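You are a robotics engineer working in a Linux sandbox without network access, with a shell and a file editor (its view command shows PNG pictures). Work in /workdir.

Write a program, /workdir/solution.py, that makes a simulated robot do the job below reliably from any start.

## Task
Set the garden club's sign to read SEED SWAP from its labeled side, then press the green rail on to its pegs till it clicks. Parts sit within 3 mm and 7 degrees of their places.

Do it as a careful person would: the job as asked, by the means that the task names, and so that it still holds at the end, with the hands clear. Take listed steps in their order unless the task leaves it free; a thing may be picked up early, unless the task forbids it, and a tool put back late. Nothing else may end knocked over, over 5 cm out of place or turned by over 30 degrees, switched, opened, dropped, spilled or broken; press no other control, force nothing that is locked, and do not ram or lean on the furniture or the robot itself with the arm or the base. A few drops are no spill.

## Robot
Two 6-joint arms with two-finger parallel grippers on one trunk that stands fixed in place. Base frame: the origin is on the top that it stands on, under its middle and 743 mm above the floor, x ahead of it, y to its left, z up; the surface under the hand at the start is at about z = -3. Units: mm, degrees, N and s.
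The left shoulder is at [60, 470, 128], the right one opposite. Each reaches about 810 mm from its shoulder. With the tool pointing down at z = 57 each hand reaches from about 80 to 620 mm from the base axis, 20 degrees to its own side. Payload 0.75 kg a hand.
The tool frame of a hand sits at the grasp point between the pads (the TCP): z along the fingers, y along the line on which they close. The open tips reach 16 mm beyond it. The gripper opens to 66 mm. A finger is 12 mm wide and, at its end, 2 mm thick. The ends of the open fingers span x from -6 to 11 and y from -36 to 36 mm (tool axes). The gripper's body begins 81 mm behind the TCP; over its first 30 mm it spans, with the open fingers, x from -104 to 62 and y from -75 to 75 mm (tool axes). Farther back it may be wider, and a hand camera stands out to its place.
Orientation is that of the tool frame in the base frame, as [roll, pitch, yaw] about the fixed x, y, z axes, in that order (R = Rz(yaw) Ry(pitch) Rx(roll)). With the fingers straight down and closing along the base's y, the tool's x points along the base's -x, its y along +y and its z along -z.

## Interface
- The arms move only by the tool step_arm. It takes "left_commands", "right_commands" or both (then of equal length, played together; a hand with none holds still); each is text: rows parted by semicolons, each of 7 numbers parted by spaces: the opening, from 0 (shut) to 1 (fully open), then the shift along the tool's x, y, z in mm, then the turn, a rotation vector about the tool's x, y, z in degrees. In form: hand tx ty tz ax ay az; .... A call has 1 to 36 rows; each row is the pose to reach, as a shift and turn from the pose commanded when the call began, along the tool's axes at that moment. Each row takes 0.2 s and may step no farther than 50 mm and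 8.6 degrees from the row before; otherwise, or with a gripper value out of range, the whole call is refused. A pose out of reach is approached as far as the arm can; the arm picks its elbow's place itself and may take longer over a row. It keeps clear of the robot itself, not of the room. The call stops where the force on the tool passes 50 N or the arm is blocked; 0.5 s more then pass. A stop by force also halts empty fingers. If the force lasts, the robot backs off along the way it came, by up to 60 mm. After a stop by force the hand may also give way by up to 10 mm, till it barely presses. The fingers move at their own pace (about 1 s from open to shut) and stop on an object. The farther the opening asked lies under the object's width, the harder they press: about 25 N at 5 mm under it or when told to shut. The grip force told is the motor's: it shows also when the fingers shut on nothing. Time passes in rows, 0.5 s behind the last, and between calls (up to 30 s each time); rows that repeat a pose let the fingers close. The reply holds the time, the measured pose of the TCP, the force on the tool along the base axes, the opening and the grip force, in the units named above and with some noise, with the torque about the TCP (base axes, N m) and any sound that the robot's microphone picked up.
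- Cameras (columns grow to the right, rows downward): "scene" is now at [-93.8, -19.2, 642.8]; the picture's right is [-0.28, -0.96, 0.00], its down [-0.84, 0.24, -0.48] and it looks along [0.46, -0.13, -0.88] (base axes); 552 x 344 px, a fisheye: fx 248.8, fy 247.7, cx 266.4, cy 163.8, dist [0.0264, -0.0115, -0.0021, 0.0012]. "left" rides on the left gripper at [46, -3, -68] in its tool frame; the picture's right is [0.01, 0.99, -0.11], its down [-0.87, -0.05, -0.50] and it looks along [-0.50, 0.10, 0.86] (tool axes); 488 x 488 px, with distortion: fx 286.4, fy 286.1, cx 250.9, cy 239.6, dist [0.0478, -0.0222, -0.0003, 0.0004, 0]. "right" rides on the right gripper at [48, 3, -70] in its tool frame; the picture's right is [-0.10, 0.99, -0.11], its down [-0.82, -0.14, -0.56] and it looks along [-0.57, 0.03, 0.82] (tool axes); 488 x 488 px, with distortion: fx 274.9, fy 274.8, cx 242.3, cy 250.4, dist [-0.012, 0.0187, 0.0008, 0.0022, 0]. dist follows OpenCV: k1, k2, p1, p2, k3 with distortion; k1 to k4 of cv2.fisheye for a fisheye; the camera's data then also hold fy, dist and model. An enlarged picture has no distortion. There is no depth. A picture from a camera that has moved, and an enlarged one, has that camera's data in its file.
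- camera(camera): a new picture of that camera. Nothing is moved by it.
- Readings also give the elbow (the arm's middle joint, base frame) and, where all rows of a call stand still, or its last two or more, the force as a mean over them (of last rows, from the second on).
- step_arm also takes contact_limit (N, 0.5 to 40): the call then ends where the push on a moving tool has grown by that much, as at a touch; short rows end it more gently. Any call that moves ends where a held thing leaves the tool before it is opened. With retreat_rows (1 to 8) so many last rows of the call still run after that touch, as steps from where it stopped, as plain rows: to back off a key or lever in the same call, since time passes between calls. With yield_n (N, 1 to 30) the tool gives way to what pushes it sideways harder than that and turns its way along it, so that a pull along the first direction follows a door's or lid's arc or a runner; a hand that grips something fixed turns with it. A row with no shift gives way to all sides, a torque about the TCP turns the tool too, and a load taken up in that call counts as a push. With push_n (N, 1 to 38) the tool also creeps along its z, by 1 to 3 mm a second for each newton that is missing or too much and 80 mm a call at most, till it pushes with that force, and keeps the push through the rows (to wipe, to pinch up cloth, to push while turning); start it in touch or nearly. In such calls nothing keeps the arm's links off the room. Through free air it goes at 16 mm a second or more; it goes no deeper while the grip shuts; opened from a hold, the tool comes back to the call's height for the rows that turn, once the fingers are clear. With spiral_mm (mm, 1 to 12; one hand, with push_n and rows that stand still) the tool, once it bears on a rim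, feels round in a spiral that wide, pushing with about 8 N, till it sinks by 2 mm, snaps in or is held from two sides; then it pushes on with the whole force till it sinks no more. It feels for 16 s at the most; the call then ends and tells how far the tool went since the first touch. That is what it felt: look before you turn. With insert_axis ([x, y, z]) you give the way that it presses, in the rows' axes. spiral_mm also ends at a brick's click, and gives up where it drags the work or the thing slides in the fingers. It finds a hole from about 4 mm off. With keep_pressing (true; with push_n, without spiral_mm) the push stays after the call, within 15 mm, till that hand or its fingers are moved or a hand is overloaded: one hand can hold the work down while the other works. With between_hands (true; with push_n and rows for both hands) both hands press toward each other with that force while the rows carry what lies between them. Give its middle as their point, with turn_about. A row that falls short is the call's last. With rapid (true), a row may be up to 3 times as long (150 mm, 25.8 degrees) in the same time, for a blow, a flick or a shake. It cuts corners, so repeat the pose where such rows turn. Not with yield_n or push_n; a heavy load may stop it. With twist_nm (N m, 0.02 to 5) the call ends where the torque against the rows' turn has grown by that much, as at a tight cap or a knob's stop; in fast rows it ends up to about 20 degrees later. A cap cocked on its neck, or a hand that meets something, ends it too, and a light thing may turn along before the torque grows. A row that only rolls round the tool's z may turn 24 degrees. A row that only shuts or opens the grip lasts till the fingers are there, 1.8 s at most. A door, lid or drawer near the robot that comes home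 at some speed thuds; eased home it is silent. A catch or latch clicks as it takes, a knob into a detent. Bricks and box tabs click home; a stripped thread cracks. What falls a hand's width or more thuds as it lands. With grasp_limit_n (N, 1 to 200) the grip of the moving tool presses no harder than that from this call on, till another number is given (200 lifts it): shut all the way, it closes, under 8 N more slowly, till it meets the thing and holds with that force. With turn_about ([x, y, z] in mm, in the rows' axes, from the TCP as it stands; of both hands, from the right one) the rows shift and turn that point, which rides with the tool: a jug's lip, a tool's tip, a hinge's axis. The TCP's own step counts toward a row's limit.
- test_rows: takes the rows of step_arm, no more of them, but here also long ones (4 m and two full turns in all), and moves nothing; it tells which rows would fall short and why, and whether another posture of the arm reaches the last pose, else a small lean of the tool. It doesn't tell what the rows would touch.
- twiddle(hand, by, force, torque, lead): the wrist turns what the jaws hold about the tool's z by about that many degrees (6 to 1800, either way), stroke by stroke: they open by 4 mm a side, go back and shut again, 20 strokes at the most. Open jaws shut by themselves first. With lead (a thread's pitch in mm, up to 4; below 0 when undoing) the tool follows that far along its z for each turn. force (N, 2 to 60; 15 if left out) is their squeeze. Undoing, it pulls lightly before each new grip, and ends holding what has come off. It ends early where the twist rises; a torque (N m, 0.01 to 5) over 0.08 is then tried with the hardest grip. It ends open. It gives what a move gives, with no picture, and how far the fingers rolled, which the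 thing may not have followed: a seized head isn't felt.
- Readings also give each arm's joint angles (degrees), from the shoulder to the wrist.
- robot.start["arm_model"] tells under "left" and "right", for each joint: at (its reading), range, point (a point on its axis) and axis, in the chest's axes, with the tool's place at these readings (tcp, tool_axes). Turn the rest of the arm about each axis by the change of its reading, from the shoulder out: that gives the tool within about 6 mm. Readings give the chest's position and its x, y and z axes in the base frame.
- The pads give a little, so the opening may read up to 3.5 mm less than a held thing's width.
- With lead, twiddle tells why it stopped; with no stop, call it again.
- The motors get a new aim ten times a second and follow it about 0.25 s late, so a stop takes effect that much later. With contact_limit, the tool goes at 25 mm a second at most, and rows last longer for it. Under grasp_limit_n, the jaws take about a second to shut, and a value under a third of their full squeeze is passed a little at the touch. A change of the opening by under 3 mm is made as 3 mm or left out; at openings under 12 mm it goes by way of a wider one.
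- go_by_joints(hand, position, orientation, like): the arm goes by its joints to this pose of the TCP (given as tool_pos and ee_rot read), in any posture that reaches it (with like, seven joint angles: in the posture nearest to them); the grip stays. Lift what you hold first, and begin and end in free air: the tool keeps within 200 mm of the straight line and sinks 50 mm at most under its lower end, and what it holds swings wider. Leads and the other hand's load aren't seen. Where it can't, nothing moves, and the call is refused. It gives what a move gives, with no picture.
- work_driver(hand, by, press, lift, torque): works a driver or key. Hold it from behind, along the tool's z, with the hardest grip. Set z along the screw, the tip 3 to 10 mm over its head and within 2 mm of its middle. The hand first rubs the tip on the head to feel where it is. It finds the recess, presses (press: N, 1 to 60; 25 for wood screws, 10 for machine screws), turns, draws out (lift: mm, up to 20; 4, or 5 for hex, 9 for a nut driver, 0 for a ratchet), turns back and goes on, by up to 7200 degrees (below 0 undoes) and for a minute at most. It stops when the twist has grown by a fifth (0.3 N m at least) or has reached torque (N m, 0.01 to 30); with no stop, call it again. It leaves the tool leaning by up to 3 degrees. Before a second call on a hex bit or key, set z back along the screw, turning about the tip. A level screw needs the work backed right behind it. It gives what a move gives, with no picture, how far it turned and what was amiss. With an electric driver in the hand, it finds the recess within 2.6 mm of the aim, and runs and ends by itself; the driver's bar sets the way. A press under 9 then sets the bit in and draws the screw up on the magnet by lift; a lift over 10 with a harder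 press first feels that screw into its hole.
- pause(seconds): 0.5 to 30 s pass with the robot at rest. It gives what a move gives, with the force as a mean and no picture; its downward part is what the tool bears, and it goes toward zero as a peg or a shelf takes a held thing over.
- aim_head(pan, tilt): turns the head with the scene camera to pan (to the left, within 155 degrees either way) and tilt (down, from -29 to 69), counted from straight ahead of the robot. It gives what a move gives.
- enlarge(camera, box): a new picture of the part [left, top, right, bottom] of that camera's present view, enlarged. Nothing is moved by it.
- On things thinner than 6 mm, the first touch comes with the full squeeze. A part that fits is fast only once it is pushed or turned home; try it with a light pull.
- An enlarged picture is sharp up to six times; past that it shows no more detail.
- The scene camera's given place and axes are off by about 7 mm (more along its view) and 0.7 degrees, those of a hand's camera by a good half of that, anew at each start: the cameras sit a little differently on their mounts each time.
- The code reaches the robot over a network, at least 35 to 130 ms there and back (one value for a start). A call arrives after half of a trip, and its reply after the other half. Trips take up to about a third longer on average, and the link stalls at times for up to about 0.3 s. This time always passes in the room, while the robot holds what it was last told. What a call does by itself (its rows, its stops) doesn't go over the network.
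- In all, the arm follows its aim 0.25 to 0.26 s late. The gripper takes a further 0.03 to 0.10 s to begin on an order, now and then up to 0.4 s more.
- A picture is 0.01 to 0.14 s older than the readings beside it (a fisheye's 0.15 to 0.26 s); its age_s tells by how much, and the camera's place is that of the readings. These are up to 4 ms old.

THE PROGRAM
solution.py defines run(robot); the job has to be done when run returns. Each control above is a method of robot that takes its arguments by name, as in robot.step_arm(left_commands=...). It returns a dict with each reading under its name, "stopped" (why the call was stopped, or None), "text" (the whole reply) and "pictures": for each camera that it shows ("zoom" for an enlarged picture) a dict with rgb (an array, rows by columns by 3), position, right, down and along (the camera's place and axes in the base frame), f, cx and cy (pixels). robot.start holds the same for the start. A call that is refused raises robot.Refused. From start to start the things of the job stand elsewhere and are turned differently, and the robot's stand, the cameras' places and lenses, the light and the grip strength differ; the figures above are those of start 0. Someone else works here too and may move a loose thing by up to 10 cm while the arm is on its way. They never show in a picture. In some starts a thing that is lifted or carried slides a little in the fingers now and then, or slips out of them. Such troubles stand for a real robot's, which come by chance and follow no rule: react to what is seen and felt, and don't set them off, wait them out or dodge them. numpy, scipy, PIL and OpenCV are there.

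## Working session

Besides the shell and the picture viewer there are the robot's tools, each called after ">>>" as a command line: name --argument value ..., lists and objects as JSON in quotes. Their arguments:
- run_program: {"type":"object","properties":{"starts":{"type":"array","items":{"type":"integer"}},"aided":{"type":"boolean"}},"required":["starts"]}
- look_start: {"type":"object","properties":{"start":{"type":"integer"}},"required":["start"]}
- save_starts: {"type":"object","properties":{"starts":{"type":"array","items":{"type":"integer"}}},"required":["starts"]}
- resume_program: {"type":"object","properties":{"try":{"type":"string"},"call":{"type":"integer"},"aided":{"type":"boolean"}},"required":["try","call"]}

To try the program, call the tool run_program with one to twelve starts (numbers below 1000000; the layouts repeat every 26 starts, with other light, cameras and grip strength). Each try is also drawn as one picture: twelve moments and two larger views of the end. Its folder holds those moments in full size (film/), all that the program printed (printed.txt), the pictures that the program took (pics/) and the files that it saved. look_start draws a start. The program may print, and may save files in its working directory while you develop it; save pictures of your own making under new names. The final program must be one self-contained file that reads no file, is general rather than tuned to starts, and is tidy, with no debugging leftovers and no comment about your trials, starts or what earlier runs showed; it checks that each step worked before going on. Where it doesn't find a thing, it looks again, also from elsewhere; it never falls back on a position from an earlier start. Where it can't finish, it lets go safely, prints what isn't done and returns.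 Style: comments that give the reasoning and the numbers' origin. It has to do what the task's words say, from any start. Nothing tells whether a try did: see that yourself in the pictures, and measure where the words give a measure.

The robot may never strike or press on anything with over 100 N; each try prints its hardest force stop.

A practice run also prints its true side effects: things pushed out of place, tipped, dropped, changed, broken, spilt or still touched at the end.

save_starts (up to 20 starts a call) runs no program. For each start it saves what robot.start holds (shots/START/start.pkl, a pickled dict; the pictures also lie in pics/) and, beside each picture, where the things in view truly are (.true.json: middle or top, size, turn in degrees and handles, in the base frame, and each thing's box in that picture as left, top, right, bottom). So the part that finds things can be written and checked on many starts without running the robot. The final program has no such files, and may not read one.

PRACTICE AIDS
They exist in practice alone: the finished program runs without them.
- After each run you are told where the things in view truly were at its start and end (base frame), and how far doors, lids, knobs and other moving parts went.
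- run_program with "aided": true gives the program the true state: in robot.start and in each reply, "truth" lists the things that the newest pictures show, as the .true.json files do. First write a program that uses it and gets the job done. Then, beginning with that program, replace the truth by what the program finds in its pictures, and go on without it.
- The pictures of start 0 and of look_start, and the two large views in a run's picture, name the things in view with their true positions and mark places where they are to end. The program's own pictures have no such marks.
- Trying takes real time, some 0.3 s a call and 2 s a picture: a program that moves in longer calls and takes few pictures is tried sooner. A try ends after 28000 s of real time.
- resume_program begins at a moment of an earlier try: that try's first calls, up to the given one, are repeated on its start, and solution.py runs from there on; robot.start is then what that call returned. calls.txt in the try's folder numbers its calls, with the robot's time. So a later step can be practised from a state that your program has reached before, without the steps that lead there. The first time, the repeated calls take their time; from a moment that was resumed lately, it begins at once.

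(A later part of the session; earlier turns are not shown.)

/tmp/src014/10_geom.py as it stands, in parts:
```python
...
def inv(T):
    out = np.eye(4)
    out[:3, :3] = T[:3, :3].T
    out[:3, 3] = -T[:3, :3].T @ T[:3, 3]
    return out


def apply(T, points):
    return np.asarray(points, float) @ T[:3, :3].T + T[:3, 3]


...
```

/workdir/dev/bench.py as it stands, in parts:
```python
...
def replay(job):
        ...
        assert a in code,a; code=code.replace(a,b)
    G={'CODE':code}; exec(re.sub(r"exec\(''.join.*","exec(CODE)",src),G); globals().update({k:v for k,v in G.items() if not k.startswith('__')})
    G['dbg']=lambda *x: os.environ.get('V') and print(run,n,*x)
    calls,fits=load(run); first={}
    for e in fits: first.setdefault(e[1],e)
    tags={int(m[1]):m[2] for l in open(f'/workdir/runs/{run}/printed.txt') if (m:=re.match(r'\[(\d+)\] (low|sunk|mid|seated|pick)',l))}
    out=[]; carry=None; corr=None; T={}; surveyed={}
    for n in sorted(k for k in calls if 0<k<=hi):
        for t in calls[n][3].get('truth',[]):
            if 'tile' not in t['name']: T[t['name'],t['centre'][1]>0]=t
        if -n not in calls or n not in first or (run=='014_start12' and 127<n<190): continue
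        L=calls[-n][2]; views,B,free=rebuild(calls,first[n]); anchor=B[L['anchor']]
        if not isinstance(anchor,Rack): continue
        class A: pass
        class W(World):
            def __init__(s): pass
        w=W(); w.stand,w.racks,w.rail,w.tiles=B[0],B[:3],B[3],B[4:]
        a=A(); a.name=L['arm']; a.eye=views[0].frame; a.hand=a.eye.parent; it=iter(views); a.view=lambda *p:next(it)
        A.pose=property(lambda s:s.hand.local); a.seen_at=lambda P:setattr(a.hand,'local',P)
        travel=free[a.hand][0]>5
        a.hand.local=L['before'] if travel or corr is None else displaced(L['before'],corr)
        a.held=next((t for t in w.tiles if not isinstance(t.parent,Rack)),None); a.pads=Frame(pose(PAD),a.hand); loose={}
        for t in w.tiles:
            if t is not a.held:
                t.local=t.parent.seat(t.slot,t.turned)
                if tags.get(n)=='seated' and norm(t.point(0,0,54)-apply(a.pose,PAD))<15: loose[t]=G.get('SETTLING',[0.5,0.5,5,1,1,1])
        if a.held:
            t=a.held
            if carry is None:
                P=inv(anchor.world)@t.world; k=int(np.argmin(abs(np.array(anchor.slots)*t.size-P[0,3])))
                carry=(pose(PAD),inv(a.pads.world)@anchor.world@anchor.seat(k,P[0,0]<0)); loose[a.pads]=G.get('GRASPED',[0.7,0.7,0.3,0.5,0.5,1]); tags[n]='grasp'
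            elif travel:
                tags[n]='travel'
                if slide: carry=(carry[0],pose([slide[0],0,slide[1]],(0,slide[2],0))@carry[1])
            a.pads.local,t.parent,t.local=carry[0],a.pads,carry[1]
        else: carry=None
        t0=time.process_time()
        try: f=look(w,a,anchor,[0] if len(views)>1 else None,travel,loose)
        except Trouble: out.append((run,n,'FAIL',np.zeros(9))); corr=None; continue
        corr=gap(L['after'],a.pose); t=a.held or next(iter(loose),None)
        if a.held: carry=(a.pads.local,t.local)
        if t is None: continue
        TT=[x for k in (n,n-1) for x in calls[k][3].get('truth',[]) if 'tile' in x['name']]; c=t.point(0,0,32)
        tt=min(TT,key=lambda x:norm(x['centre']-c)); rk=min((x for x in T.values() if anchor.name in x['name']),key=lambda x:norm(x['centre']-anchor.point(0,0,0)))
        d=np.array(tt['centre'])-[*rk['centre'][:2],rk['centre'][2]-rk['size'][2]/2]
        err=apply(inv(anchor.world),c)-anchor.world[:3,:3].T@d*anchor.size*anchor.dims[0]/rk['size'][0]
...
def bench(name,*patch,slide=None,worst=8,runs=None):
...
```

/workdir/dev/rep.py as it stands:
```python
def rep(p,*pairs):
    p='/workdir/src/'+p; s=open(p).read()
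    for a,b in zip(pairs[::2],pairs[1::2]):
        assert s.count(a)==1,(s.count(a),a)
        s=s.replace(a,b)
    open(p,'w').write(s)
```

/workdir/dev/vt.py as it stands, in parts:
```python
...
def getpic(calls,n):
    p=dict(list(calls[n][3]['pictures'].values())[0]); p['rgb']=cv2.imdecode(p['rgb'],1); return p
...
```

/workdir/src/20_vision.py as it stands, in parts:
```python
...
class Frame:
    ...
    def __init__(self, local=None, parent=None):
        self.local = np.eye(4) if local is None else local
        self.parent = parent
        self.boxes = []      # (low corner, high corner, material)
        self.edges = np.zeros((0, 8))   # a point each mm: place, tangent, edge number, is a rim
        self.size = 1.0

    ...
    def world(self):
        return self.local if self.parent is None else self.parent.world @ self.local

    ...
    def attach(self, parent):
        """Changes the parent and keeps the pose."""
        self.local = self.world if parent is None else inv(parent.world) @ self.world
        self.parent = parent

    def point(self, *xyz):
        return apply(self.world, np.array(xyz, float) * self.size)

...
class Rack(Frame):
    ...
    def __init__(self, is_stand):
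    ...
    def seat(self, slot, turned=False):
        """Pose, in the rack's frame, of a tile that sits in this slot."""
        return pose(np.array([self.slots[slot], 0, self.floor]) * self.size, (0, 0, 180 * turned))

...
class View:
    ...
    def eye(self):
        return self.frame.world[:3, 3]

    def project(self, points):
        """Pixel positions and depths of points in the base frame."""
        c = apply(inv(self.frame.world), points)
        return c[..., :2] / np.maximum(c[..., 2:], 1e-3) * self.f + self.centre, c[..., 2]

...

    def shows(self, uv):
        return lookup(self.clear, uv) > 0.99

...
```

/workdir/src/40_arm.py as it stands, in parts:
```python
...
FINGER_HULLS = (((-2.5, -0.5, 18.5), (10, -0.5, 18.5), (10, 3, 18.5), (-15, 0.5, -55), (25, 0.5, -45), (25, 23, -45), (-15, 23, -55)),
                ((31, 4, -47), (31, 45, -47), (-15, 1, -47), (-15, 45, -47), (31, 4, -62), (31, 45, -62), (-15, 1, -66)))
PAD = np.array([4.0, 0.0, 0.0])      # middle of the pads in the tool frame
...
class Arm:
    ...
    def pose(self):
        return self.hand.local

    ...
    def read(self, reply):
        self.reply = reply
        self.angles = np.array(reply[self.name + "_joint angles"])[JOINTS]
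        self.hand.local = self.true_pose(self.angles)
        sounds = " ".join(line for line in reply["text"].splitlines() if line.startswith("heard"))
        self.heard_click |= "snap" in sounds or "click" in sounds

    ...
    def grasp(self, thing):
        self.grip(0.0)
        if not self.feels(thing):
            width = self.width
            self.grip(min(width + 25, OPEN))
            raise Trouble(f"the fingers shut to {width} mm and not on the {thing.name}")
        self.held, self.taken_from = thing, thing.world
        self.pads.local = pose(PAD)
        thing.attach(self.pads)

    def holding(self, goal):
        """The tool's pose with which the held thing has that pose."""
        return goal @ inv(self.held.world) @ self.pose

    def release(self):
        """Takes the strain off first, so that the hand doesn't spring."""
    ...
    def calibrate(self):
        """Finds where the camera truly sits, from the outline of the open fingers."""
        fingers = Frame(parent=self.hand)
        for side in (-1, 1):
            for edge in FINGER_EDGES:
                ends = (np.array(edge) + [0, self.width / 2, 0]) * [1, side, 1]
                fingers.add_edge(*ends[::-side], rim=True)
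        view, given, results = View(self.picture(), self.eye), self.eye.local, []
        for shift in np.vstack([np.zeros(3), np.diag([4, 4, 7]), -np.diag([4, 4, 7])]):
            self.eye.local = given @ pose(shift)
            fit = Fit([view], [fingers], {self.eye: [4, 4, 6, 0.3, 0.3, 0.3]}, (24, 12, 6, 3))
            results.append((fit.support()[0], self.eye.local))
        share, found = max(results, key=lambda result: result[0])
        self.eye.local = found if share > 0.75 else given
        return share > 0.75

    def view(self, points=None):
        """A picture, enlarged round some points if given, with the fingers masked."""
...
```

View /tmp/m.png

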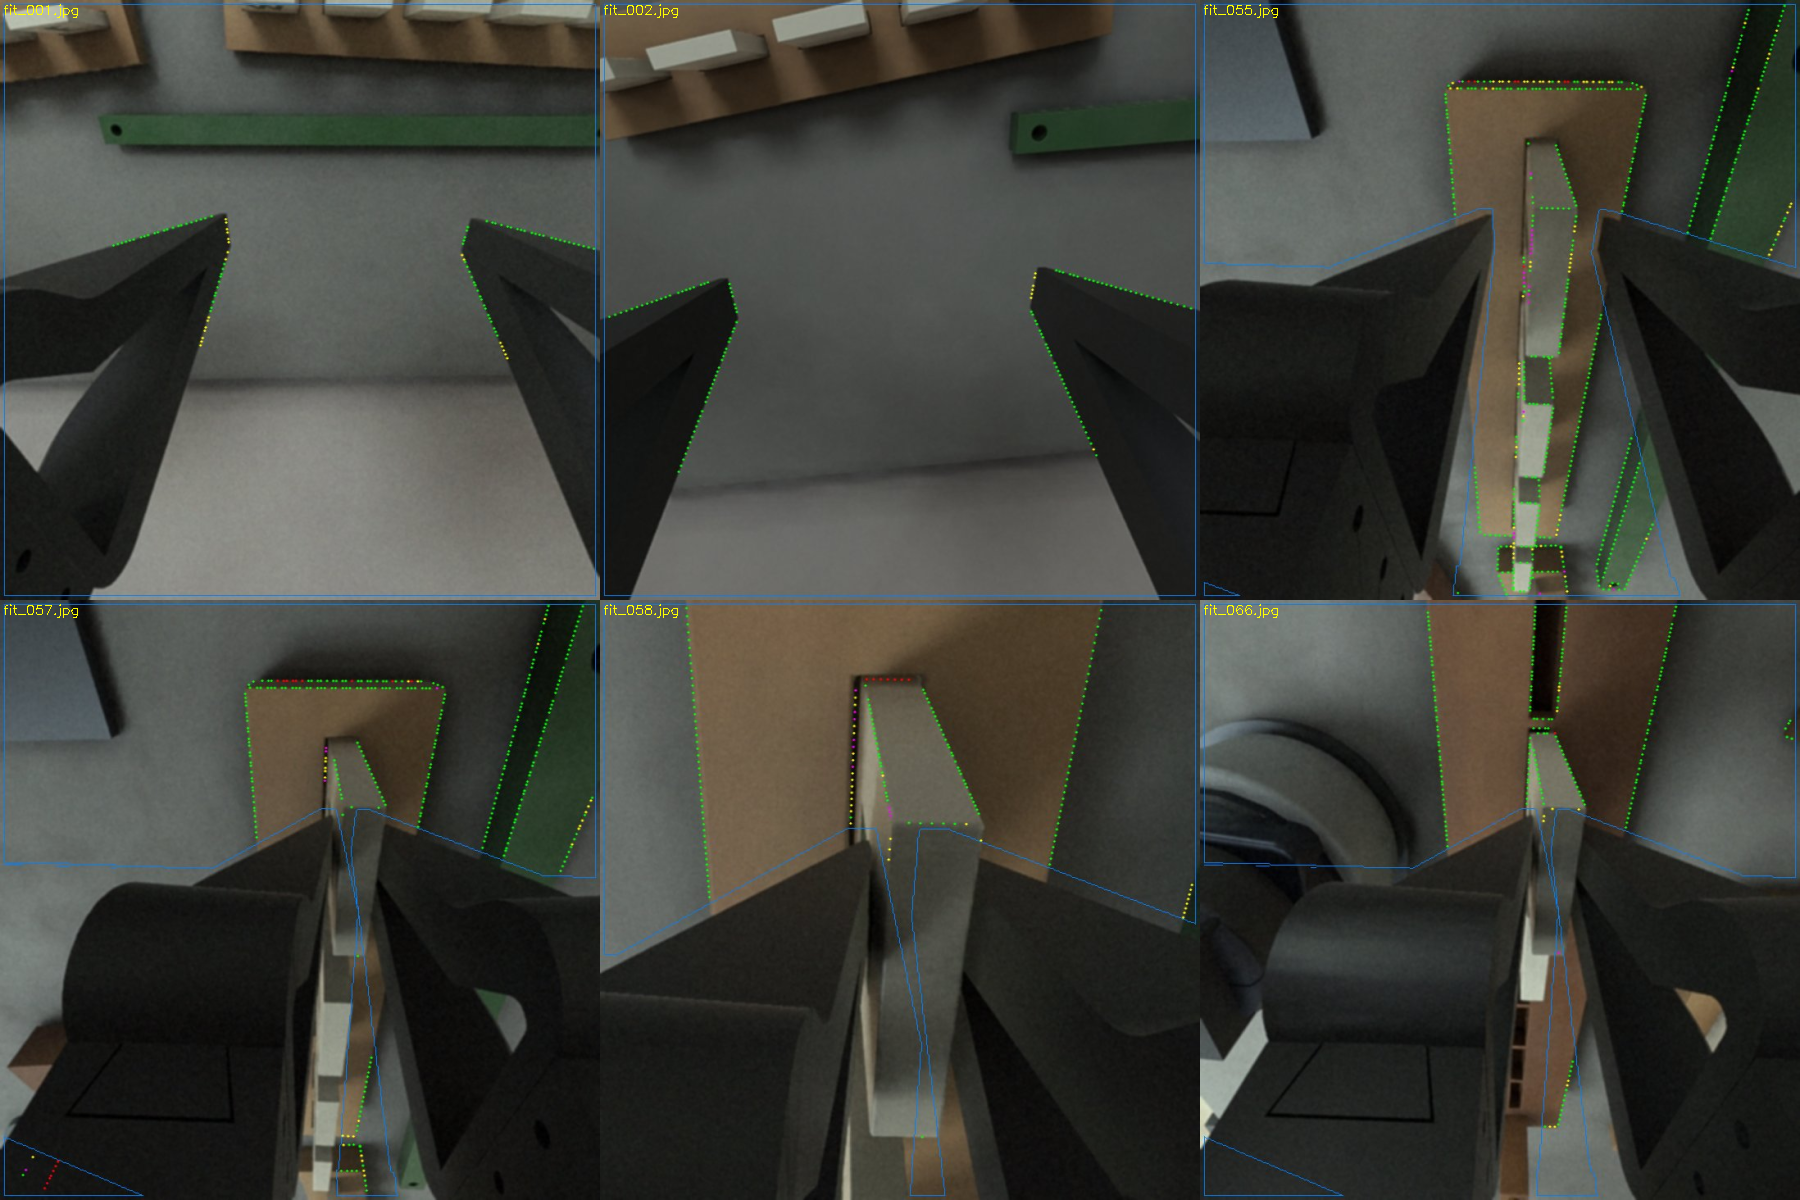

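```bash
cd /workdir/dev && python3 - <<'E'
from rep import rep
rep('40_arm.py','''        for side in (-1, 1):
            for hull in FINGER_HULLS:
                uv = view.project(apply(self.pose, (np.array(hull) + [0, self.width / 2, 0]) * [1, side, 1]))[0]
                cv2.fillConvexPoly(view.clear, cv2.convexHull(np.clip(uv, -2e4, 2e4).astype(np.int32)), 0)
        return view
''','''        near = 1 if self.eye.local[1, 3] > 0 else -1
        for side in (-near, near):
            if self.held and side == near:      # the held thing's top shows in front of the far finger
                x, y, z = self.held.dims
                view.mark([self.held.point(a * min(x / 2 + 6, 25), b * (y / 2 + 1), z) for a in (-1, 1) for b in (-1, 1)], 1)
            for hull in FINGER_HULLS:
                view.mark(apply(self.pose, (np.array(hull) + [0, self.width / 2, 0]) * [1, side, 1]), 0)
        return view
''','''        thing.attach(self.pads)

''','''        thing.attach(self.pads)
        # The fingers have drawn it to their middle and laid it flat on the pads.
        normal = thing.local[:3, 1] * np.sign(thing.local[1, 1])
        thing.local = pose(turn=np.degrees(np.cross(normal, [0, 1, 0]))) @ thing.local
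        thing.local[1, 3] = 0

''')
rep('20_vision.py','''    def shows(self, uv):
''','''    def mark(self, points, clear):
        """Marks the part of the picture that these points span as clear (1) or hidden (0)."""
        uv = np.clip(self.project(np.array(points))[0], -2e4, 2e4)
        cv2.fillConvexPoly(self.clear, cv2.convexHull(uv.astype(np.int32)), clear)

    def shows(self, uv):
''')
s=open('bench.py').read()
s=s.replace("class A: pass","class A(Arm):\n            def __init__(s): pass")
s=s.replace("it=iter(views); a.view=lambda *p:next(it)","it=iter([getpic(calls,v.call) for v in views]); a.picture=G['enlarged']=lambda *p:next(it); a.robot=a.lens=None; a.reply=lastrep")
s=s.replace("A.pose=property(lambda s:s.hand.local); ","")
s=s.replace("        for t in calls[n][3].get('truth',[]):\n","        if calls[n][0]=='step_arm': lastrep=calls[n][3]\n        for t in calls[n][3].get('truth',[]):\n",1)
s=s.replace("carry=(pose(PAD),inv(a.pads.world)@anchor.world@anchor.seat(k,P[0,0]<0)); loose[a.pads]=G.get('GRASPED',[0.7,0.7,0.3,0.5,0.5,1]); tags[n]='grasp'",
 "t.parent,t.local=anchor,anchor.seat(k,P[0,0]<0); a.grip=lambda x:0; a.grasp(t); carry=(pose(PAD),t.local); continue")
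s=s.replace("[0] if len(views)>1","[[0,0,0]] if len(views)>1").replace("[0.5,0.5,5,1,1,1]","[0.3,0.3,0,0.5,0.5,1]")
open('bench.py','w').write(s)
E
time python3 - <<'E'
from bench import *
bench('unmask')
bench('reach20','[(0, 0), (-4, 0), (4, 0)], (12, 6, 3, 3)','[(0, 0), (-4, 0), (4, 0)], (20, 10, 5, 3, 3)')
W=('self.trust = np.where(alone, 1.0, 0.5) ','_, number, count = np.unique(self.edge * len(bodies) + self.owner, return_inverse=True, return_counts=True)\n        self.trust = np.where(alone, 1.0, 0.5) * 40 / (10 + count[number])')
bench('edge weights',*W)
E
```

```text
< truncated: earlier output is in /tmp/bash_jobs.1000/dad7f2558914/stdout >
 ('_start1', 201), ('_start1', 207)] cpu 0.71
  travels  n= 60 x rms 0.43 >1.3:  1 | z rms 0.66 >2:  3 | sup 0.97 (min 0.89) 0.93 (min 0.55) 
  mids     n= 62 x rms 0.59 >1.3:  2 | z rms 0.66 >2:  2 | sup 0.97 (min 0.87) 0.97 (min 0.84) 
  lows     n=156 x rms 0.41 >1.3:  2 | z rms 0.78 >2:  4 | sup 0.68 (min 0.55) 0.82 (min 0.59) 
  sunks    n= 78 x rms 0.79 >1.3:  9 | z rms 0.71 >2:  2 | sup 0.67 (min 0.55) 0.82 (min 0.66) | inside y rms 0.37
  seateds  n= 58 x rms 0.48 >1.3:  2 | z rms 0.68 >2:  0 | sup 0.92 (min 0.78) 0.90 (min 0.62) | inside y rms 0.21
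   3_3:122 sunks x-2.7 z1.4; 3_3:292 lows x0.7 z-3.3; 3_3:295 sunks x0.6 z-3.2; 3_3:119 sunks x-2.1 z0.9; 3_3:289 lows x1.3 z-3.2; 4_9:41 sunks x-2.1 z-0.4; 3_3:286 lows x0.2 z-3.2; 4_9:99 sunks x-2.0 z0.1
== reach20 fails [('_start6', 78), ('_start6', 81), ('_start6', 84), ('_start6', 87), ('_start6', 90), ('_start6', 126), ('_start6', 129), ('_start6', 154), ('_start6', 157), ('_start6', 160), ('_start6', 163), ('_start6', 188), ('_start6', 191), ('_start6', 194), ('_start6', 197), ('_start6', 200), ('_start6', 232), ('_start6', 257), ('_start6', 266), ('_start6', 289), ('_start6', 292), ('_start6', 295), ('_start6', 298), ('_start6', 301), ('_start6', 304), ('_start6', 307), ('_start7', 38), ('_start7', 41), ('_start7', 47), ('_start7', 53), ('_start7', 56), ('_start7', 62), ('_start7', 65), ('_start7', 68), ('_start7', 71), ('_start7', 96), ('_start7', 99), ('_start7', 102), ('_start7', 105), ('_start7', 108), ('_start7', 111), ('_start7', 142), ('_start7', 145), ('_start7', 170), ('_start7', 173), ('_start7', 176), ('_start7', 179), ('_start7', 182), ('_start7', 185), ('_start7', 188), ('_start7', 213), ('_start7', 216), ('_start7', 219), ('_start7', 222), ('_start7', 225), ('_start7', 228), ('_start7', 251), ('_start7', 254), ('_start7', 257), ('_start7', 282), ('_start7', 285), ('_start7', 288), ('_start7', 291), ('_start7', 294), ('_start7', 297), ('_start7', 320), ('_start7', 323), ('_start7', 326), ('_start7', 329), ('_start7', 332), ('_start7', 335), ('_start7', 338), ('_start7', 341), ('_start7', 344), ('_start7', 347), ('_start9', 127), ('_start9', 136), ('_start9', 208), ('_start9', 240), ('_start9', 274), ('_start9', 308), ('_start9', 311), ('_start9', 374), ('_start9', 377), ('_start9', 380), ('_start9', 406), ('_start9', 409), ('start10', 73), ('start10',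 76), ('start10', 79), ('start10', 142), ('start10', 218), ('start10', 224), ('start10', 233), ('start10', 273), ('start10', 303), ('start10', 331), ('start10', 334), ('start10', 337), ('start10', 340), ('start11', 97), ('start11', 100), ('start11', 168), ('start11', 193), ('start11', 202), ('start11', 264), ('start11', 267), ('start11', 270), ('start11', 273), ('start11', 296), ('start11', 299), ('start11', 302), ('start11', 305), ('start11', 308), ('start11', 311), ('start11', 314), ('start11', 317), ('start11', 320), ('start11', 323), ('start11', 326), ('start11', 358), ('start11', 361), ('start11', 367), ('start11', 370), ('_start3', 240), ('_start3', 255), ('_start3', 258), ('_start1', 45), ('_start1', 51), ('_start1', 54), ('_start1', 127), ('_start1', 130), ('_start1', 155), ('_start1', 161), ('_start1', 170), ('_start1', 173), ('_start1', 176), ('_start1', 201), ('_start1', 207)] cpu 0.71
  travels  n= 60 x rms 0.44 >1.3:  1 | z rms 0.59 >2:  2 | sup 0.98 (min 0.89) 0.92 (min 0.59) 
  mids     n= 62 x rms 0.54 >1.3:  1 | z rms 0.59 >2:  1 | sup 0.97 (min 0.86) 0.97 (min 0.82) 
  lows     n=149 x rms 0.55 >1.3:  3 | z rms 0.79 >2:  5 | sup 0.68 (min 0.55) 0.82 (min 0.59) 
  sunks    n= 71 x rms 0.87 >1.3:  8 | z rms 0.80 >2:  4 | sup 0.67 (min 0.55) 0.82 (min 0.67) | inside y rms 0.37
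  seateds  n= 58 x rms 0.38 >1.3:  0 | z rms 0.65 >2:  0 | sup 0.92 (min 0.79) 0.91 (min 0.64) | inside y rms 0.18
   4_7:378 lows x-4.1 z-0.1; 4_9:70 sunks x-4.0 z0.2; 4_7:375 lows x-2.6 z-0.7; 3_3:292 lows x0.4 z-3.3; 3_3:295 sunks x0.5 z-3.2; 3_3:289 lows x0.9 z-3.2; 4_9:41 sunks x-2.1 z-0.4; 3_3:286 lows x0.2 z-3.0
Still running in the background as job /tmp/bash_jobs.1000/dad7f2558914 (pid 4125).
```

```bash
kill -- -$(cat /tmp/bash_jobs.1000/dad7f2558914/pid) 2>/dev/null; cd /workdir; wc -l src/*.py dev/hooks.py; cat src/10_geom.py src/20_vision.py
```

```text
   80 src/10_geom.py
  372 src/20_vision.py
   73 src/25_letters.py
  171 src/30_world.py
  328 src/40_arm.py
   40 src/45_look.py
   95 src/50_plan.py
   88 src/55_stock.py
  117 src/60_tiles.py
  144 src/70_rail.py
  118 src/90_run.py
   55 dev/hooks.py
 1681 total
from collections import namedtuple
from functools import lru_cache
from itertools import permutations, product

import cv2
import numpy as np
from scipy.spatial.transform import Rotation

# ---------------------------------------------------------------- the parts
# Sizes in mm, as measured in close pictures. All parts of a set are larger or
# smaller by one common factor, which the program measures (World.scale).
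# Each part's frame: origin in the middle of its underside, x along it, z up.
# A tile's letter and the stand's label are on the side that faces -y.
TEXT = "SEEDSWAP"
TILE = (38.0, 8.0, 64.0)
STAND = (420.0, 72.0, 30.0)
HOLDER = (290.0, 56.0, 20.0)
RAIL = (420.0, 22.2, 18.0)
POST = (17.5, 19.6, 82.2)
STAND_SLOTS = (-159, -117, -75, -33, 33, 75, 117, 159)
HOLDER_SLOTS = (-112, -56, 0, 56, 112)
SLOT = (39.1, 9.0)
FOOT, STAND_FOOT = 0.7, 2.5      # rounded lower edges show this far over the table
STAND_FLOOR, HOLDER_FLOOR = 16.0, 8.0      # height of the slots' bottoms
PEG_X, PEG_TOP, PEG_RADIUS = 197.3, 93.0, 4.0
HOLE_RADIUS = 4.4

TABLE, WOOD, IVORY, GREEN, DARK = range(5)   # what a surface looks like
UP = np.array([0.0, 0.0, 1.0])


# ------------------------------------------------------------------- poses
def pose(shift=(0, 0, 0), turn=(0, 0, 0)):
    """4x4 pose from a shift and a rotation vector in degrees."""
    T = np.eye(4)
    T[:3, :3] = cv2.Rodrigues(np.radians(np.array(turn, float)))[0]
    T[:3, 3] = shift
    return T


def inv(T):
    out = np.eye(4)
    out[:3, :3] = T[:3, :3].T
    out[:3, 3] = -T[:3, :3].T @ T[:3, 3]
    return out


def apply(T, points):
    return np.asarray(points, float) @ T[:3, :3].T + T[:3, 3]


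def twist(T):
    """Shift and rotation vector (degrees) of a pose: the inverse of pose()."""
    return np.r_[T[:3, 3], Rotation.from_matrix(T[:3, :3]).as_rotvec(degrees=True)]


def gap(A, B):
    """Shift and turn, along the base axes, that take pose A to pose B."""
    return np.r_[B[:3, 3] - A[:3, 3], twist(B @ inv(A))[3:]]


def displaced(T, way):
    """A pose shifted and turned along the base axes: the inverse of gap()."""
    out = pose(turn=way[3:]) @ T
    out[:3, 3] = T[:3, 3] + way[:3]
    return out


def raised(T, height):
    return pose(height * UP) @ T


def norm(v):
    return np.linalg.norm(v, axis=-1)


def yaw_of(T):
    return np.degrees(np.arctan2(T[1, 0], T[0, 0]))


# --------------------------------------------------------- the scene's model
class Frame:
    """A pose that rides on a parent frame; it may carry a shape."""

    def __init__(self, local=None, parent=None):
        self.local = np.eye(4) if local is None else local
        self.parent = parent
        self.boxes = []      # (low corner, high corner, material)
        self.edges = np.zeros((0, 8))   # a point each mm: place, tangent, edge number, is a rim
        self.size = 1.0

    @property
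    def world(self):
        return self.local if self.parent is None else self.parent.world @ self.local

    def rides_on(self, other):
        return self is other or (self.parent is not None and self.parent.rides_on(other))

    def attach(self, parent):
        """Changes the parent and keeps the pose."""
        self.local = self.world if parent is None else inv(parent.world) @ self.world
        self.parent = parent

    def point(self, *xyz):
        return apply(self.world, np.array(xyz, float) * self.size)

    def add_edge(self, a, b, rim=False):
        """A rim has something dark on its left, seen from the frame's +z."""
        a, b = np.array(a, float), np.array(b, float)
        length = norm(b - a)
        margin = min(1.5, length / 2)     # corners are rounded and blurred
        steps = np.linspace(margin, length - margin, max(1, int(length - 2 * margin) + 1))
        tangent = (b - a) / length
        rest = np.tile([*tangent, len(self.edges), rim], (len(steps), 1))
        self.edges = np.vstack([self.edges, np.c_[a + steps[:, None] * tangent, rest]])

    def add_box(self, size, material, x=0.0, bottom=0.0):
        low = np.array([x - size[0] / 2, -size[1] / 2, bottom])
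        high = np.array([x + size[0] / 2, size[1] / 2, size[2]])
        self.boxes.append((low, high, material))
        for corner in np.ndindex(2, 2, 2):
            for axis in range(3):
                if not corner[axis]:
                    a = np.where(corner, high, low)
                    self.add_edge(a, np.where(np.arange(3) == axis, high, a))

    def add_opening(self, outline, z):
        """A slot or hole in a top face; its outline runs anticlockwise."""
        for a, b in zip(outline, np.roll(outline, -1, axis=0)):
            self.add_edge([*a, z], [*b, z], rim=True)


class Rack(Frame):
    """The stand or a holder: a wooden bar with a row of slots."""

    def __init__(self, is_stand):
        super().__init__()
        self.is_stand = is_stand
        self.name = "stand" if is_stand else "holder"
        self.dims = STAND if is_stand else HOLDER
        self.slots = STAND_SLOTS if is_stand else HOLDER_SLOTS
        self.floor = STAND_FLOOR if is_stand else HOLDER_FLOOR
        self.tiles = [None] * len(self.slots)
        self.add_box(self.dims, WOOD, bottom=STAND_FOOT if is_stand else FOOT)
        corners = np.array([[-1, -1], [1, -1], [1, 1], [-1, 1]]) * np.array(SLOT) / 2
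        for x in self.slots:
            self.add_opening(corners + [x, 0], self.dims[2])
        if is_stand:
            for x in (-PEG_X, PEG_X):
                self.add_box(POST, WOOD, x, bottom=STAND[2])

    def seat(self, slot, turned=False):
        """Pose, in the rack's frame, of a tile that sits in this slot."""
        return pose(np.array([self.slots[slot], 0, self.floor]) * self.size, (0, 0, 180 * turned))

    def take(self, tile, slot, turned):
        self.tiles[slot] = tile
        tile.parent, tile.local = self, self.seat(slot, turned)
        tile.slot, tile.turned = slot, turned


class Tile(Frame):
    def __init__(self, size):
        super().__init__()
        self.name, self.size, self.dims = "tile", size, TILE
        self.letter, self.slot, self.turned = None, None, False
        self.read = False     # whether its letter was seen since it was last moved
        self.home = None      # rack, slot and way round at the start
        self.add_box(TILE, IVORY)


class Rail(Frame):
    def __init__(self):
        super().__init__()
        self.name, self.dims = "rail", RAIL
        self.add_box(RAIL, GREEN, bottom=FOOT)
        angles = np.radians(np.arange(0, 360, 15))
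        for x in (-PEG_X, PEG_X):
            self.add_opening(np.c_[np.cos(angles), np.sin(angles)] * HOLE_RADIUS + [x, 0], RAIL[2])


def cast(bodies, origin, rays):
    """What rays meet first: distance, material, and a number for that face."""
    reach = np.full(len(rays), np.inf)
    material = np.full(len(rays), TABLE)
    face = np.zeros(len(rays), int)
    count = 0
    for body in bodies:
        T = inv(body.world)
        start, way = apply(T, origin), rays @ T[:3, :3].T + 1e-12
        for low, high, kind in body.boxes:
            count += 3
            a, b = (low * body.size - start) / way, (high * body.size - start) / way
            entries = np.minimum(a, b)
            entry = entries.max(1)
            hit = (entry < np.maximum(a, b).min(1)) & (entry > 0) & (entry < reach)
            reach[hit], material[hit], face[hit] = entry[hit], kind, count + entries.argmax(1)[hit]
    return reach, material, face


# ----------------------------------------------------------------- pictures
def camera_pose(picture):
    T = pose(picture["position"])
    axes = np.array([picture["right"], picture["down"], picture["along"]], float).T
    T[:3, :3] = Rotation.from_matrix(axes).as_matrix()
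    return T


def tints(rgb):
    """Brightness, warmth and greenness as logarithms, so that differences
    between them depend neither on the light nor on the camera's colour cast.
    The 12 added keeps the grain of dark pixels from counting as colour."""
    r, g, b = np.moveaxis(np.log(rgb + 12.0), -1, 0)
    return (r + g + b) / 3, r - (g + b) / 2, g - (2 * r + b) / 3


def lookup(image, uv):
    """Bilinear values of an image at pixel positions of any shape."""
    flat = np.clip(uv, -1e4, 1e4).reshape(-1, 2).astype(np.float32)
    rows = np.resize(flat, (len(flat) // 1000 + 1, 1000, 2))     # remap takes 32767 a side at most
    out = cv2.remap(image, rows, None, cv2.INTER_LINEAR, borderMode=cv2.BORDER_REPLICATE)
    return out.reshape(-1, *image.shape[2:])[:len(flat)].reshape(uv.shape[:-1] + image.shape[2:])


class View:
    """A picture without distortion, and the frame of its camera."""

    def __init__(self, picture, frame):
        self.frame = frame
        self.rgb = cv2.GaussianBlur(np.asarray(picture["rgb"], np.float32), (0, 0), 0.7)
        self.f, self.centre = picture["f"], np.array([picture["cx"], picture["cy"]])
        self.clear = np.zeros(self.rgb.shape[:2], np.float32)     # 0 where the robot hides things
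        self.clear[3:-3, 3:-3] = 1

    @property
    def eye(self):
        return self.frame.world[:3, 3]

    def project(self, points):
        """Pixel positions and depths of points in the base frame."""
        c = apply(inv(self.frame.world), points)
        return c[..., :2] / np.maximum(c[..., 2:], 1e-3) * self.f + self.centre, c[..., 2]

    def rays(self, uv):
        d = np.c_[(uv - self.centre) / self.f, np.ones(len(uv))] @ self.frame.world[:3, :3].T
        return d / norm(d)[:, None]

    def on_level(self, uv, z):
        d = self.rays(uv)
        return self.eye + d * ((z - self.eye[2]) / np.minimum(d[:, 2], -1e-3))[:, None]

    def mark(self, points, clear):
        """Marks the part of the picture that these points span as clear (1) or hidden (0)."""
        uv = np.clip(self.project(np.array(points))[0], -2e4, 2e4)
        cv2.fillConvexPoly(self.clear, cv2.convexHull(uv.astype(np.int32)), clear)

    def shows(self, uv):
        return lookup(self.clear, uv) > 0.99

    def colours(self, points):
        return lookup(self.rgb, self.project(points)[0])

    def maps(self):
        """How surely each pixel is wood and green, from 0 to 1. The grey top
        is the least coloured large area, so it tells the colour cast."""
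        _, warm, green = tints(cv2.GaussianBlur(self.rgb, (0, 0), 1.0))
        seen = self.clear > 0
        seen &= green < np.percentile(green[seen], 50) + 0.25
        grey = seen & (warm < np.percentile(warm[seen], 25) + 0.04)
        warm0 = np.clip(np.median(warm[grey]), -0.15, 0.15)
        green0 = np.clip(np.median(green[grey]), -0.1, 0.1)
        return np.clip((warm - warm0 - 0.1) / 0.12, 0, 1), np.clip((green - green0 - 0.12) / 0.12, 0, 1)


# --------------------------------------------------- fitting model to picture
class Matches:
    """Points on the model's edges that a view should show, and where the
    picture has an edge of the right kind within `reach` pixels of each."""

    def __init__(self, view, bodies, reach):
        self.view, self.bodies = view, bodies
        self.owner = np.concatenate([np.full(len(b.edges), i) for i, b in enumerate(bodies)])
        self.local = np.vstack([b.edges[:, :3] * b.size for b in bodies])
        tangent = np.vstack([b.edges[:, 3:6] @ b.world[:3, :3].T for b in bodies])
        edge, rim = np.vstack([b.edges[:, 6:] for b in bodies]).T
        points = self.points()
        uv, depth = view.project(points)
        along = view.project(points + tangent)[0] - uv
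        # One point every 4 pixels; an edge seen end-on is of no use.
        step = np.minimum(norm(along), 4.0)
        keep = np.diff(np.floor(np.cumsum(step) / 4.0), prepend=0) > 0
        keep &= (depth > 15) & (step > 0.1) & view.shows(uv)
        k = np.flatnonzero(keep)
        rays = points[k] - view.eye
        k = k[cast(bodies, view.eye, rays / norm(rays)[:, None])[0] > norm(rays) - 0.3]
        self.owner, self.local, uv, rim = self.owner[k], self.local[k], uv[k], rim[k] > 0
        self.edge = edge[k]
        along = along[k] / norm(along[k])[:, None]
        self.normal = np.c_[along[:, 1], -along[:, 0]]

        # What lies on either side, right at the edge and 3 pixels off.
        sides = [cast(bodies, view.eye, view.rays(uv + d * self.normal)) for d in (-3, -0.2, 0.2, 3)]
        before, after = sides[1][1], np.where(rim, DARK, sides[2][1])
        crease = (before == after) & (before != IVORY)     # a tile's faces differ well in shade
        plain = (sides[0][1] == sides[1][1]) & (sides[3][1] == sides[2][1])
        alone = (sides[0][2] == sides[1][2]) & (sides[3][2] == sides[2][2])
        usable = np.where(before == after, alone, plain) & ~(crease & (reach > 6))
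        for d in (-reach, reach):
            usable &= view.shows(uv + d * self.normal)
        self.outline = usable & ~crease
        self.trust = np.where(alone, 1.0, 0.5)     # a sliver of another face blurs the edge
        offset, strength = self._search(uv, along, before, after, reach)
        self.found = usable & (strength > 0)
        self.uv = uv + offset[:, None] * self.normal

    def _search(self, uv, along, before, after, reach):
        d = np.arange(-reach - 4, reach + 5)
        line = uv[:, None] + d[None, :, None] * self.normal[:, None]
        rgb = sum(lookup(self.view.rgb, line + t * along[:, None]) for t in (-1.5, 0, 1.5)) / 3
        slope = norm(rgb[:, 4:-2] - rgb[:, 2:-4]) / 2
        light, warm, green = (t[:, 6:-2] - t[:, 2:-6] for t in tints(rgb))

        def towards(material):
            return ((after == material) * 1.0 - (before == material))[:, None]

        # The change of tint across the edge, in units of the least change that counts.
        change = np.abs(light) / 0.05
        change = np.where(towards(WOOD) != 0, towards(WOOD) * warm / 0.08, change)
        # Light from the wood can tint a tile like wood, so there a step in brightness counts too, but less.
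        change = np.where(towards(WOOD) * towards(IVORY) != 0, np.maximum(change, np.minimum(np.abs(light) / 0.08, 1.2)), change)
        change = np.where(towards(GREEN) != 0, towards(GREEN) * green / 0.08, change)
        change = np.where(towards(DARK) != 0, -light / 0.12, change)
        left, mid, right = slope[:, :-2], slope[:, 1:-1], slope[:, 2:]
        score = ((mid >= left) & (mid > right) & (mid > 2) & (change > 1)) * np.sqrt(mid) * np.minimum(change, 3)
        score = score * (1 - 0.4 * (d[4:-4] / reach) ** 2)
        best = (np.arange(len(uv)), score.argmax(1))
        between = 0.5 * (left - right)[best] / np.minimum((left - 2 * mid + right)[best], -1e-6)
        return d[4:-4][best[1]] + np.clip(between, -0.5, 0.5), score[best]

    def points(self):
        T = np.array([b.world for b in self.bodies])[self.owner]
        return np.einsum("nij,nj->ni", T[:, :3, :3], self.local) + T[:, :3, 3]

    def misses(self):
        return np.sum((self.uv - self.view.project(self.points())[0]) * self.normal, 1)

    def slopes(self, frames):
        """Pixels across each edge per mm and degree of each frame's own motion."""
        points, view = self.points(), self.view
        c = apply(inv(view.frame.world), points)
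        pull = np.c_[self.normal, -np.sum(self.normal * c[:, :2], 1) / c[:, 2]] * (view.f / c[:, 2:])
        pull = pull @ view.frame.world[:3, :3].T
        blocks = []
        for frame in frames:
            moves = np.array([b.rides_on(frame) * 1.0 - view.frame.rides_on(frame) for b in self.bodies])
            T = frame.world
            g = pull @ T[:3, :3] * moves[self.owner, None]
            blocks += [g, np.radians(np.cross(apply(inv(T), points), g))]
        return np.hstack(blocks)


class Fit:
    """Moves frames till the model's edges lie on those of the pictures.
    `free` gives for each frame how far it may be off, in mm and degrees along
    and about its own axes."""

    def __init__(self, views, bodies, free, reaches=(12, 6, 3, 3)):
        self.frames = list(free)
        self.views, self.bodies = views, bodies
        start = [frame.local for frame in self.frames]
        self.spread = np.concatenate([free[frame] for frame in self.frames]).astype(float)
        x = np.zeros(len(self.spread))       # in units of the spreads
        for reach in reaches:
            self.matches = [Matches(view, bodies, reach) for view in views]
            for tolerance in (reach / 2, reach / 3, reach / 5, reach / 5):
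                self.information, pull = np.eye(len(x)), -x
                for m in self.matches:
                    miss, J = m.misses(), m.slopes(self.frames) * self.spread
                    # Wrong matches lose their weight. Neighbouring points err
                    # alike, so each counts as good to a pixel only.
                    weight = m.found * m.trust / (1 + (miss / (1.5 * tolerance)) ** 2) ** 2 / max(1.0, tolerance) ** 2
                    self.information = self.information + J.T @ (J * weight[:, None])
                    pull = pull + J.T @ (weight * miss)
                x = x + np.linalg.solve(self.information, pull)
                for frame, T, step in zip(self.frames, start, (x * self.spread).reshape(-1, 6)):
                    frame.local = T @ pose(step[:3], step[3:])
        # Short edges are the only ones that tell the place along a row, so
        # no edge counts for more than 5 points, however long it is.
        self.expected, self.met = np.zeros(len(bodies)), np.zeros(len(bodies))
        for m in self.matches:
            _, edge = np.unique(m.edge * len(bodies) + m.owner, return_inverse=True)
            share = m.outline * np.minimum(1, 5 / np.maximum(1, np.bincount(edge, m.outline)))[edge]
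            np.add.at(self.expected, m.owner, share)
            np.add.at(self.met, m.owner, share * (m.found & (np.abs(m.misses()) < 1.5)))

    def support(self, *bodies):
        """Share and number of these bodies' outline points that lie on an edge."""
        k = [self.bodies.index(b) for b in bodies or self.bodies]
        return self.met[k].sum() / max(1.0, self.expected[k].sum()), self.met[k].sum()

    def doubt(self, frame):
        """Standard deviations left in a frame's pose."""
        k = 6 * self.frames.index(frame)
        return (np.sqrt(np.diag(np.linalg.inv(self.information))) * self.spread)[k:k + 6]


def best_fit(views, bodies, free, reaches, frame, guesses, judged, enough=0.85):
    """Fits from one guess of a frame's pose after another, till the judged bodies
    match well. Moves nothing: returns how well they matched at best (0 to 1),
    that Fit, and the poses that it found."""
    known = {f: f.local for f in free}
    best = (-1,)
    for guess in guesses:
        frame.local = guess
        fit = Fit(views, bodies, free, reaches)
        share, count = fit.support(*judged)
        best = max(best, (share * min(1, count / 5), fit, {f: f.local for f in free}), key=lambda result: result[0])
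        for f in free:
            f.local = known[f]
        if best[0] > enough:
            break
    return best


def swing_to_match(view, bodies, span):
    """The turn of the camera, within `span` degrees about each axis, with which
    the model's wood and green best cover the picture's. Areas, unlike edges,
    can't be mistaken for their neighbours, so this comes before a Fit."""
    cell = 6
    margin = int(np.tan(np.radians(span)) * view.f * 1.3 / cell) + 1
    size = np.array(view.clear.shape[::-1]) // cell
    clear = cv2.resize(view.clear, size, interpolation=cv2.INTER_AREA) > 0.5
    seen = [clear * (2 * cv2.resize(m, size, interpolation=cv2.INTER_AREA) - 1) for m in view.maps()]
    seen = cv2.GaussianBlur(np.dstack(seen).astype(np.float32), (0, 0), 0.8)
    seen[[0, -1]], seen[:, [0, -1]] = 0, 0
    grid = np.stack(np.meshgrid(*(np.arange(-margin, n + margin, 1.5) for n in size)), -1).reshape(-1, 2)
    rays = view.rays((grid + 0.5) * cell)
    material = cast(bodies, view.eye, rays)[1]
    chosen = (material == WOOD) | (material == GREEN)
    rays, channel = rays[chosen] @ view.frame.world[:3, :3], (material[chosen] == GREEN) * 1
    best = np.zeros(3)
    if not len(rays):
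        return best
    for half, steps in ((span, 9), (span / 4, 5)):
        turns = best + np.array(list(np.ndindex(steps, steps, steps))) * (2 * half / (steps - 1)) - half
        c = rays @ Rotation.from_rotvec(turns, degrees=True).as_matrix()
        uv = (c[..., :2] / np.maximum(c[..., 2:], 0.05) * view.f + view.centre) / cell - 0.5
        score = lookup(seen, uv)[:, np.arange(len(rays)), channel].sum(1)
        best = turns[np.argmax(score - 0.01 * abs(score.max()) * (norm(turns) / span) ** 2)]
    return best
```

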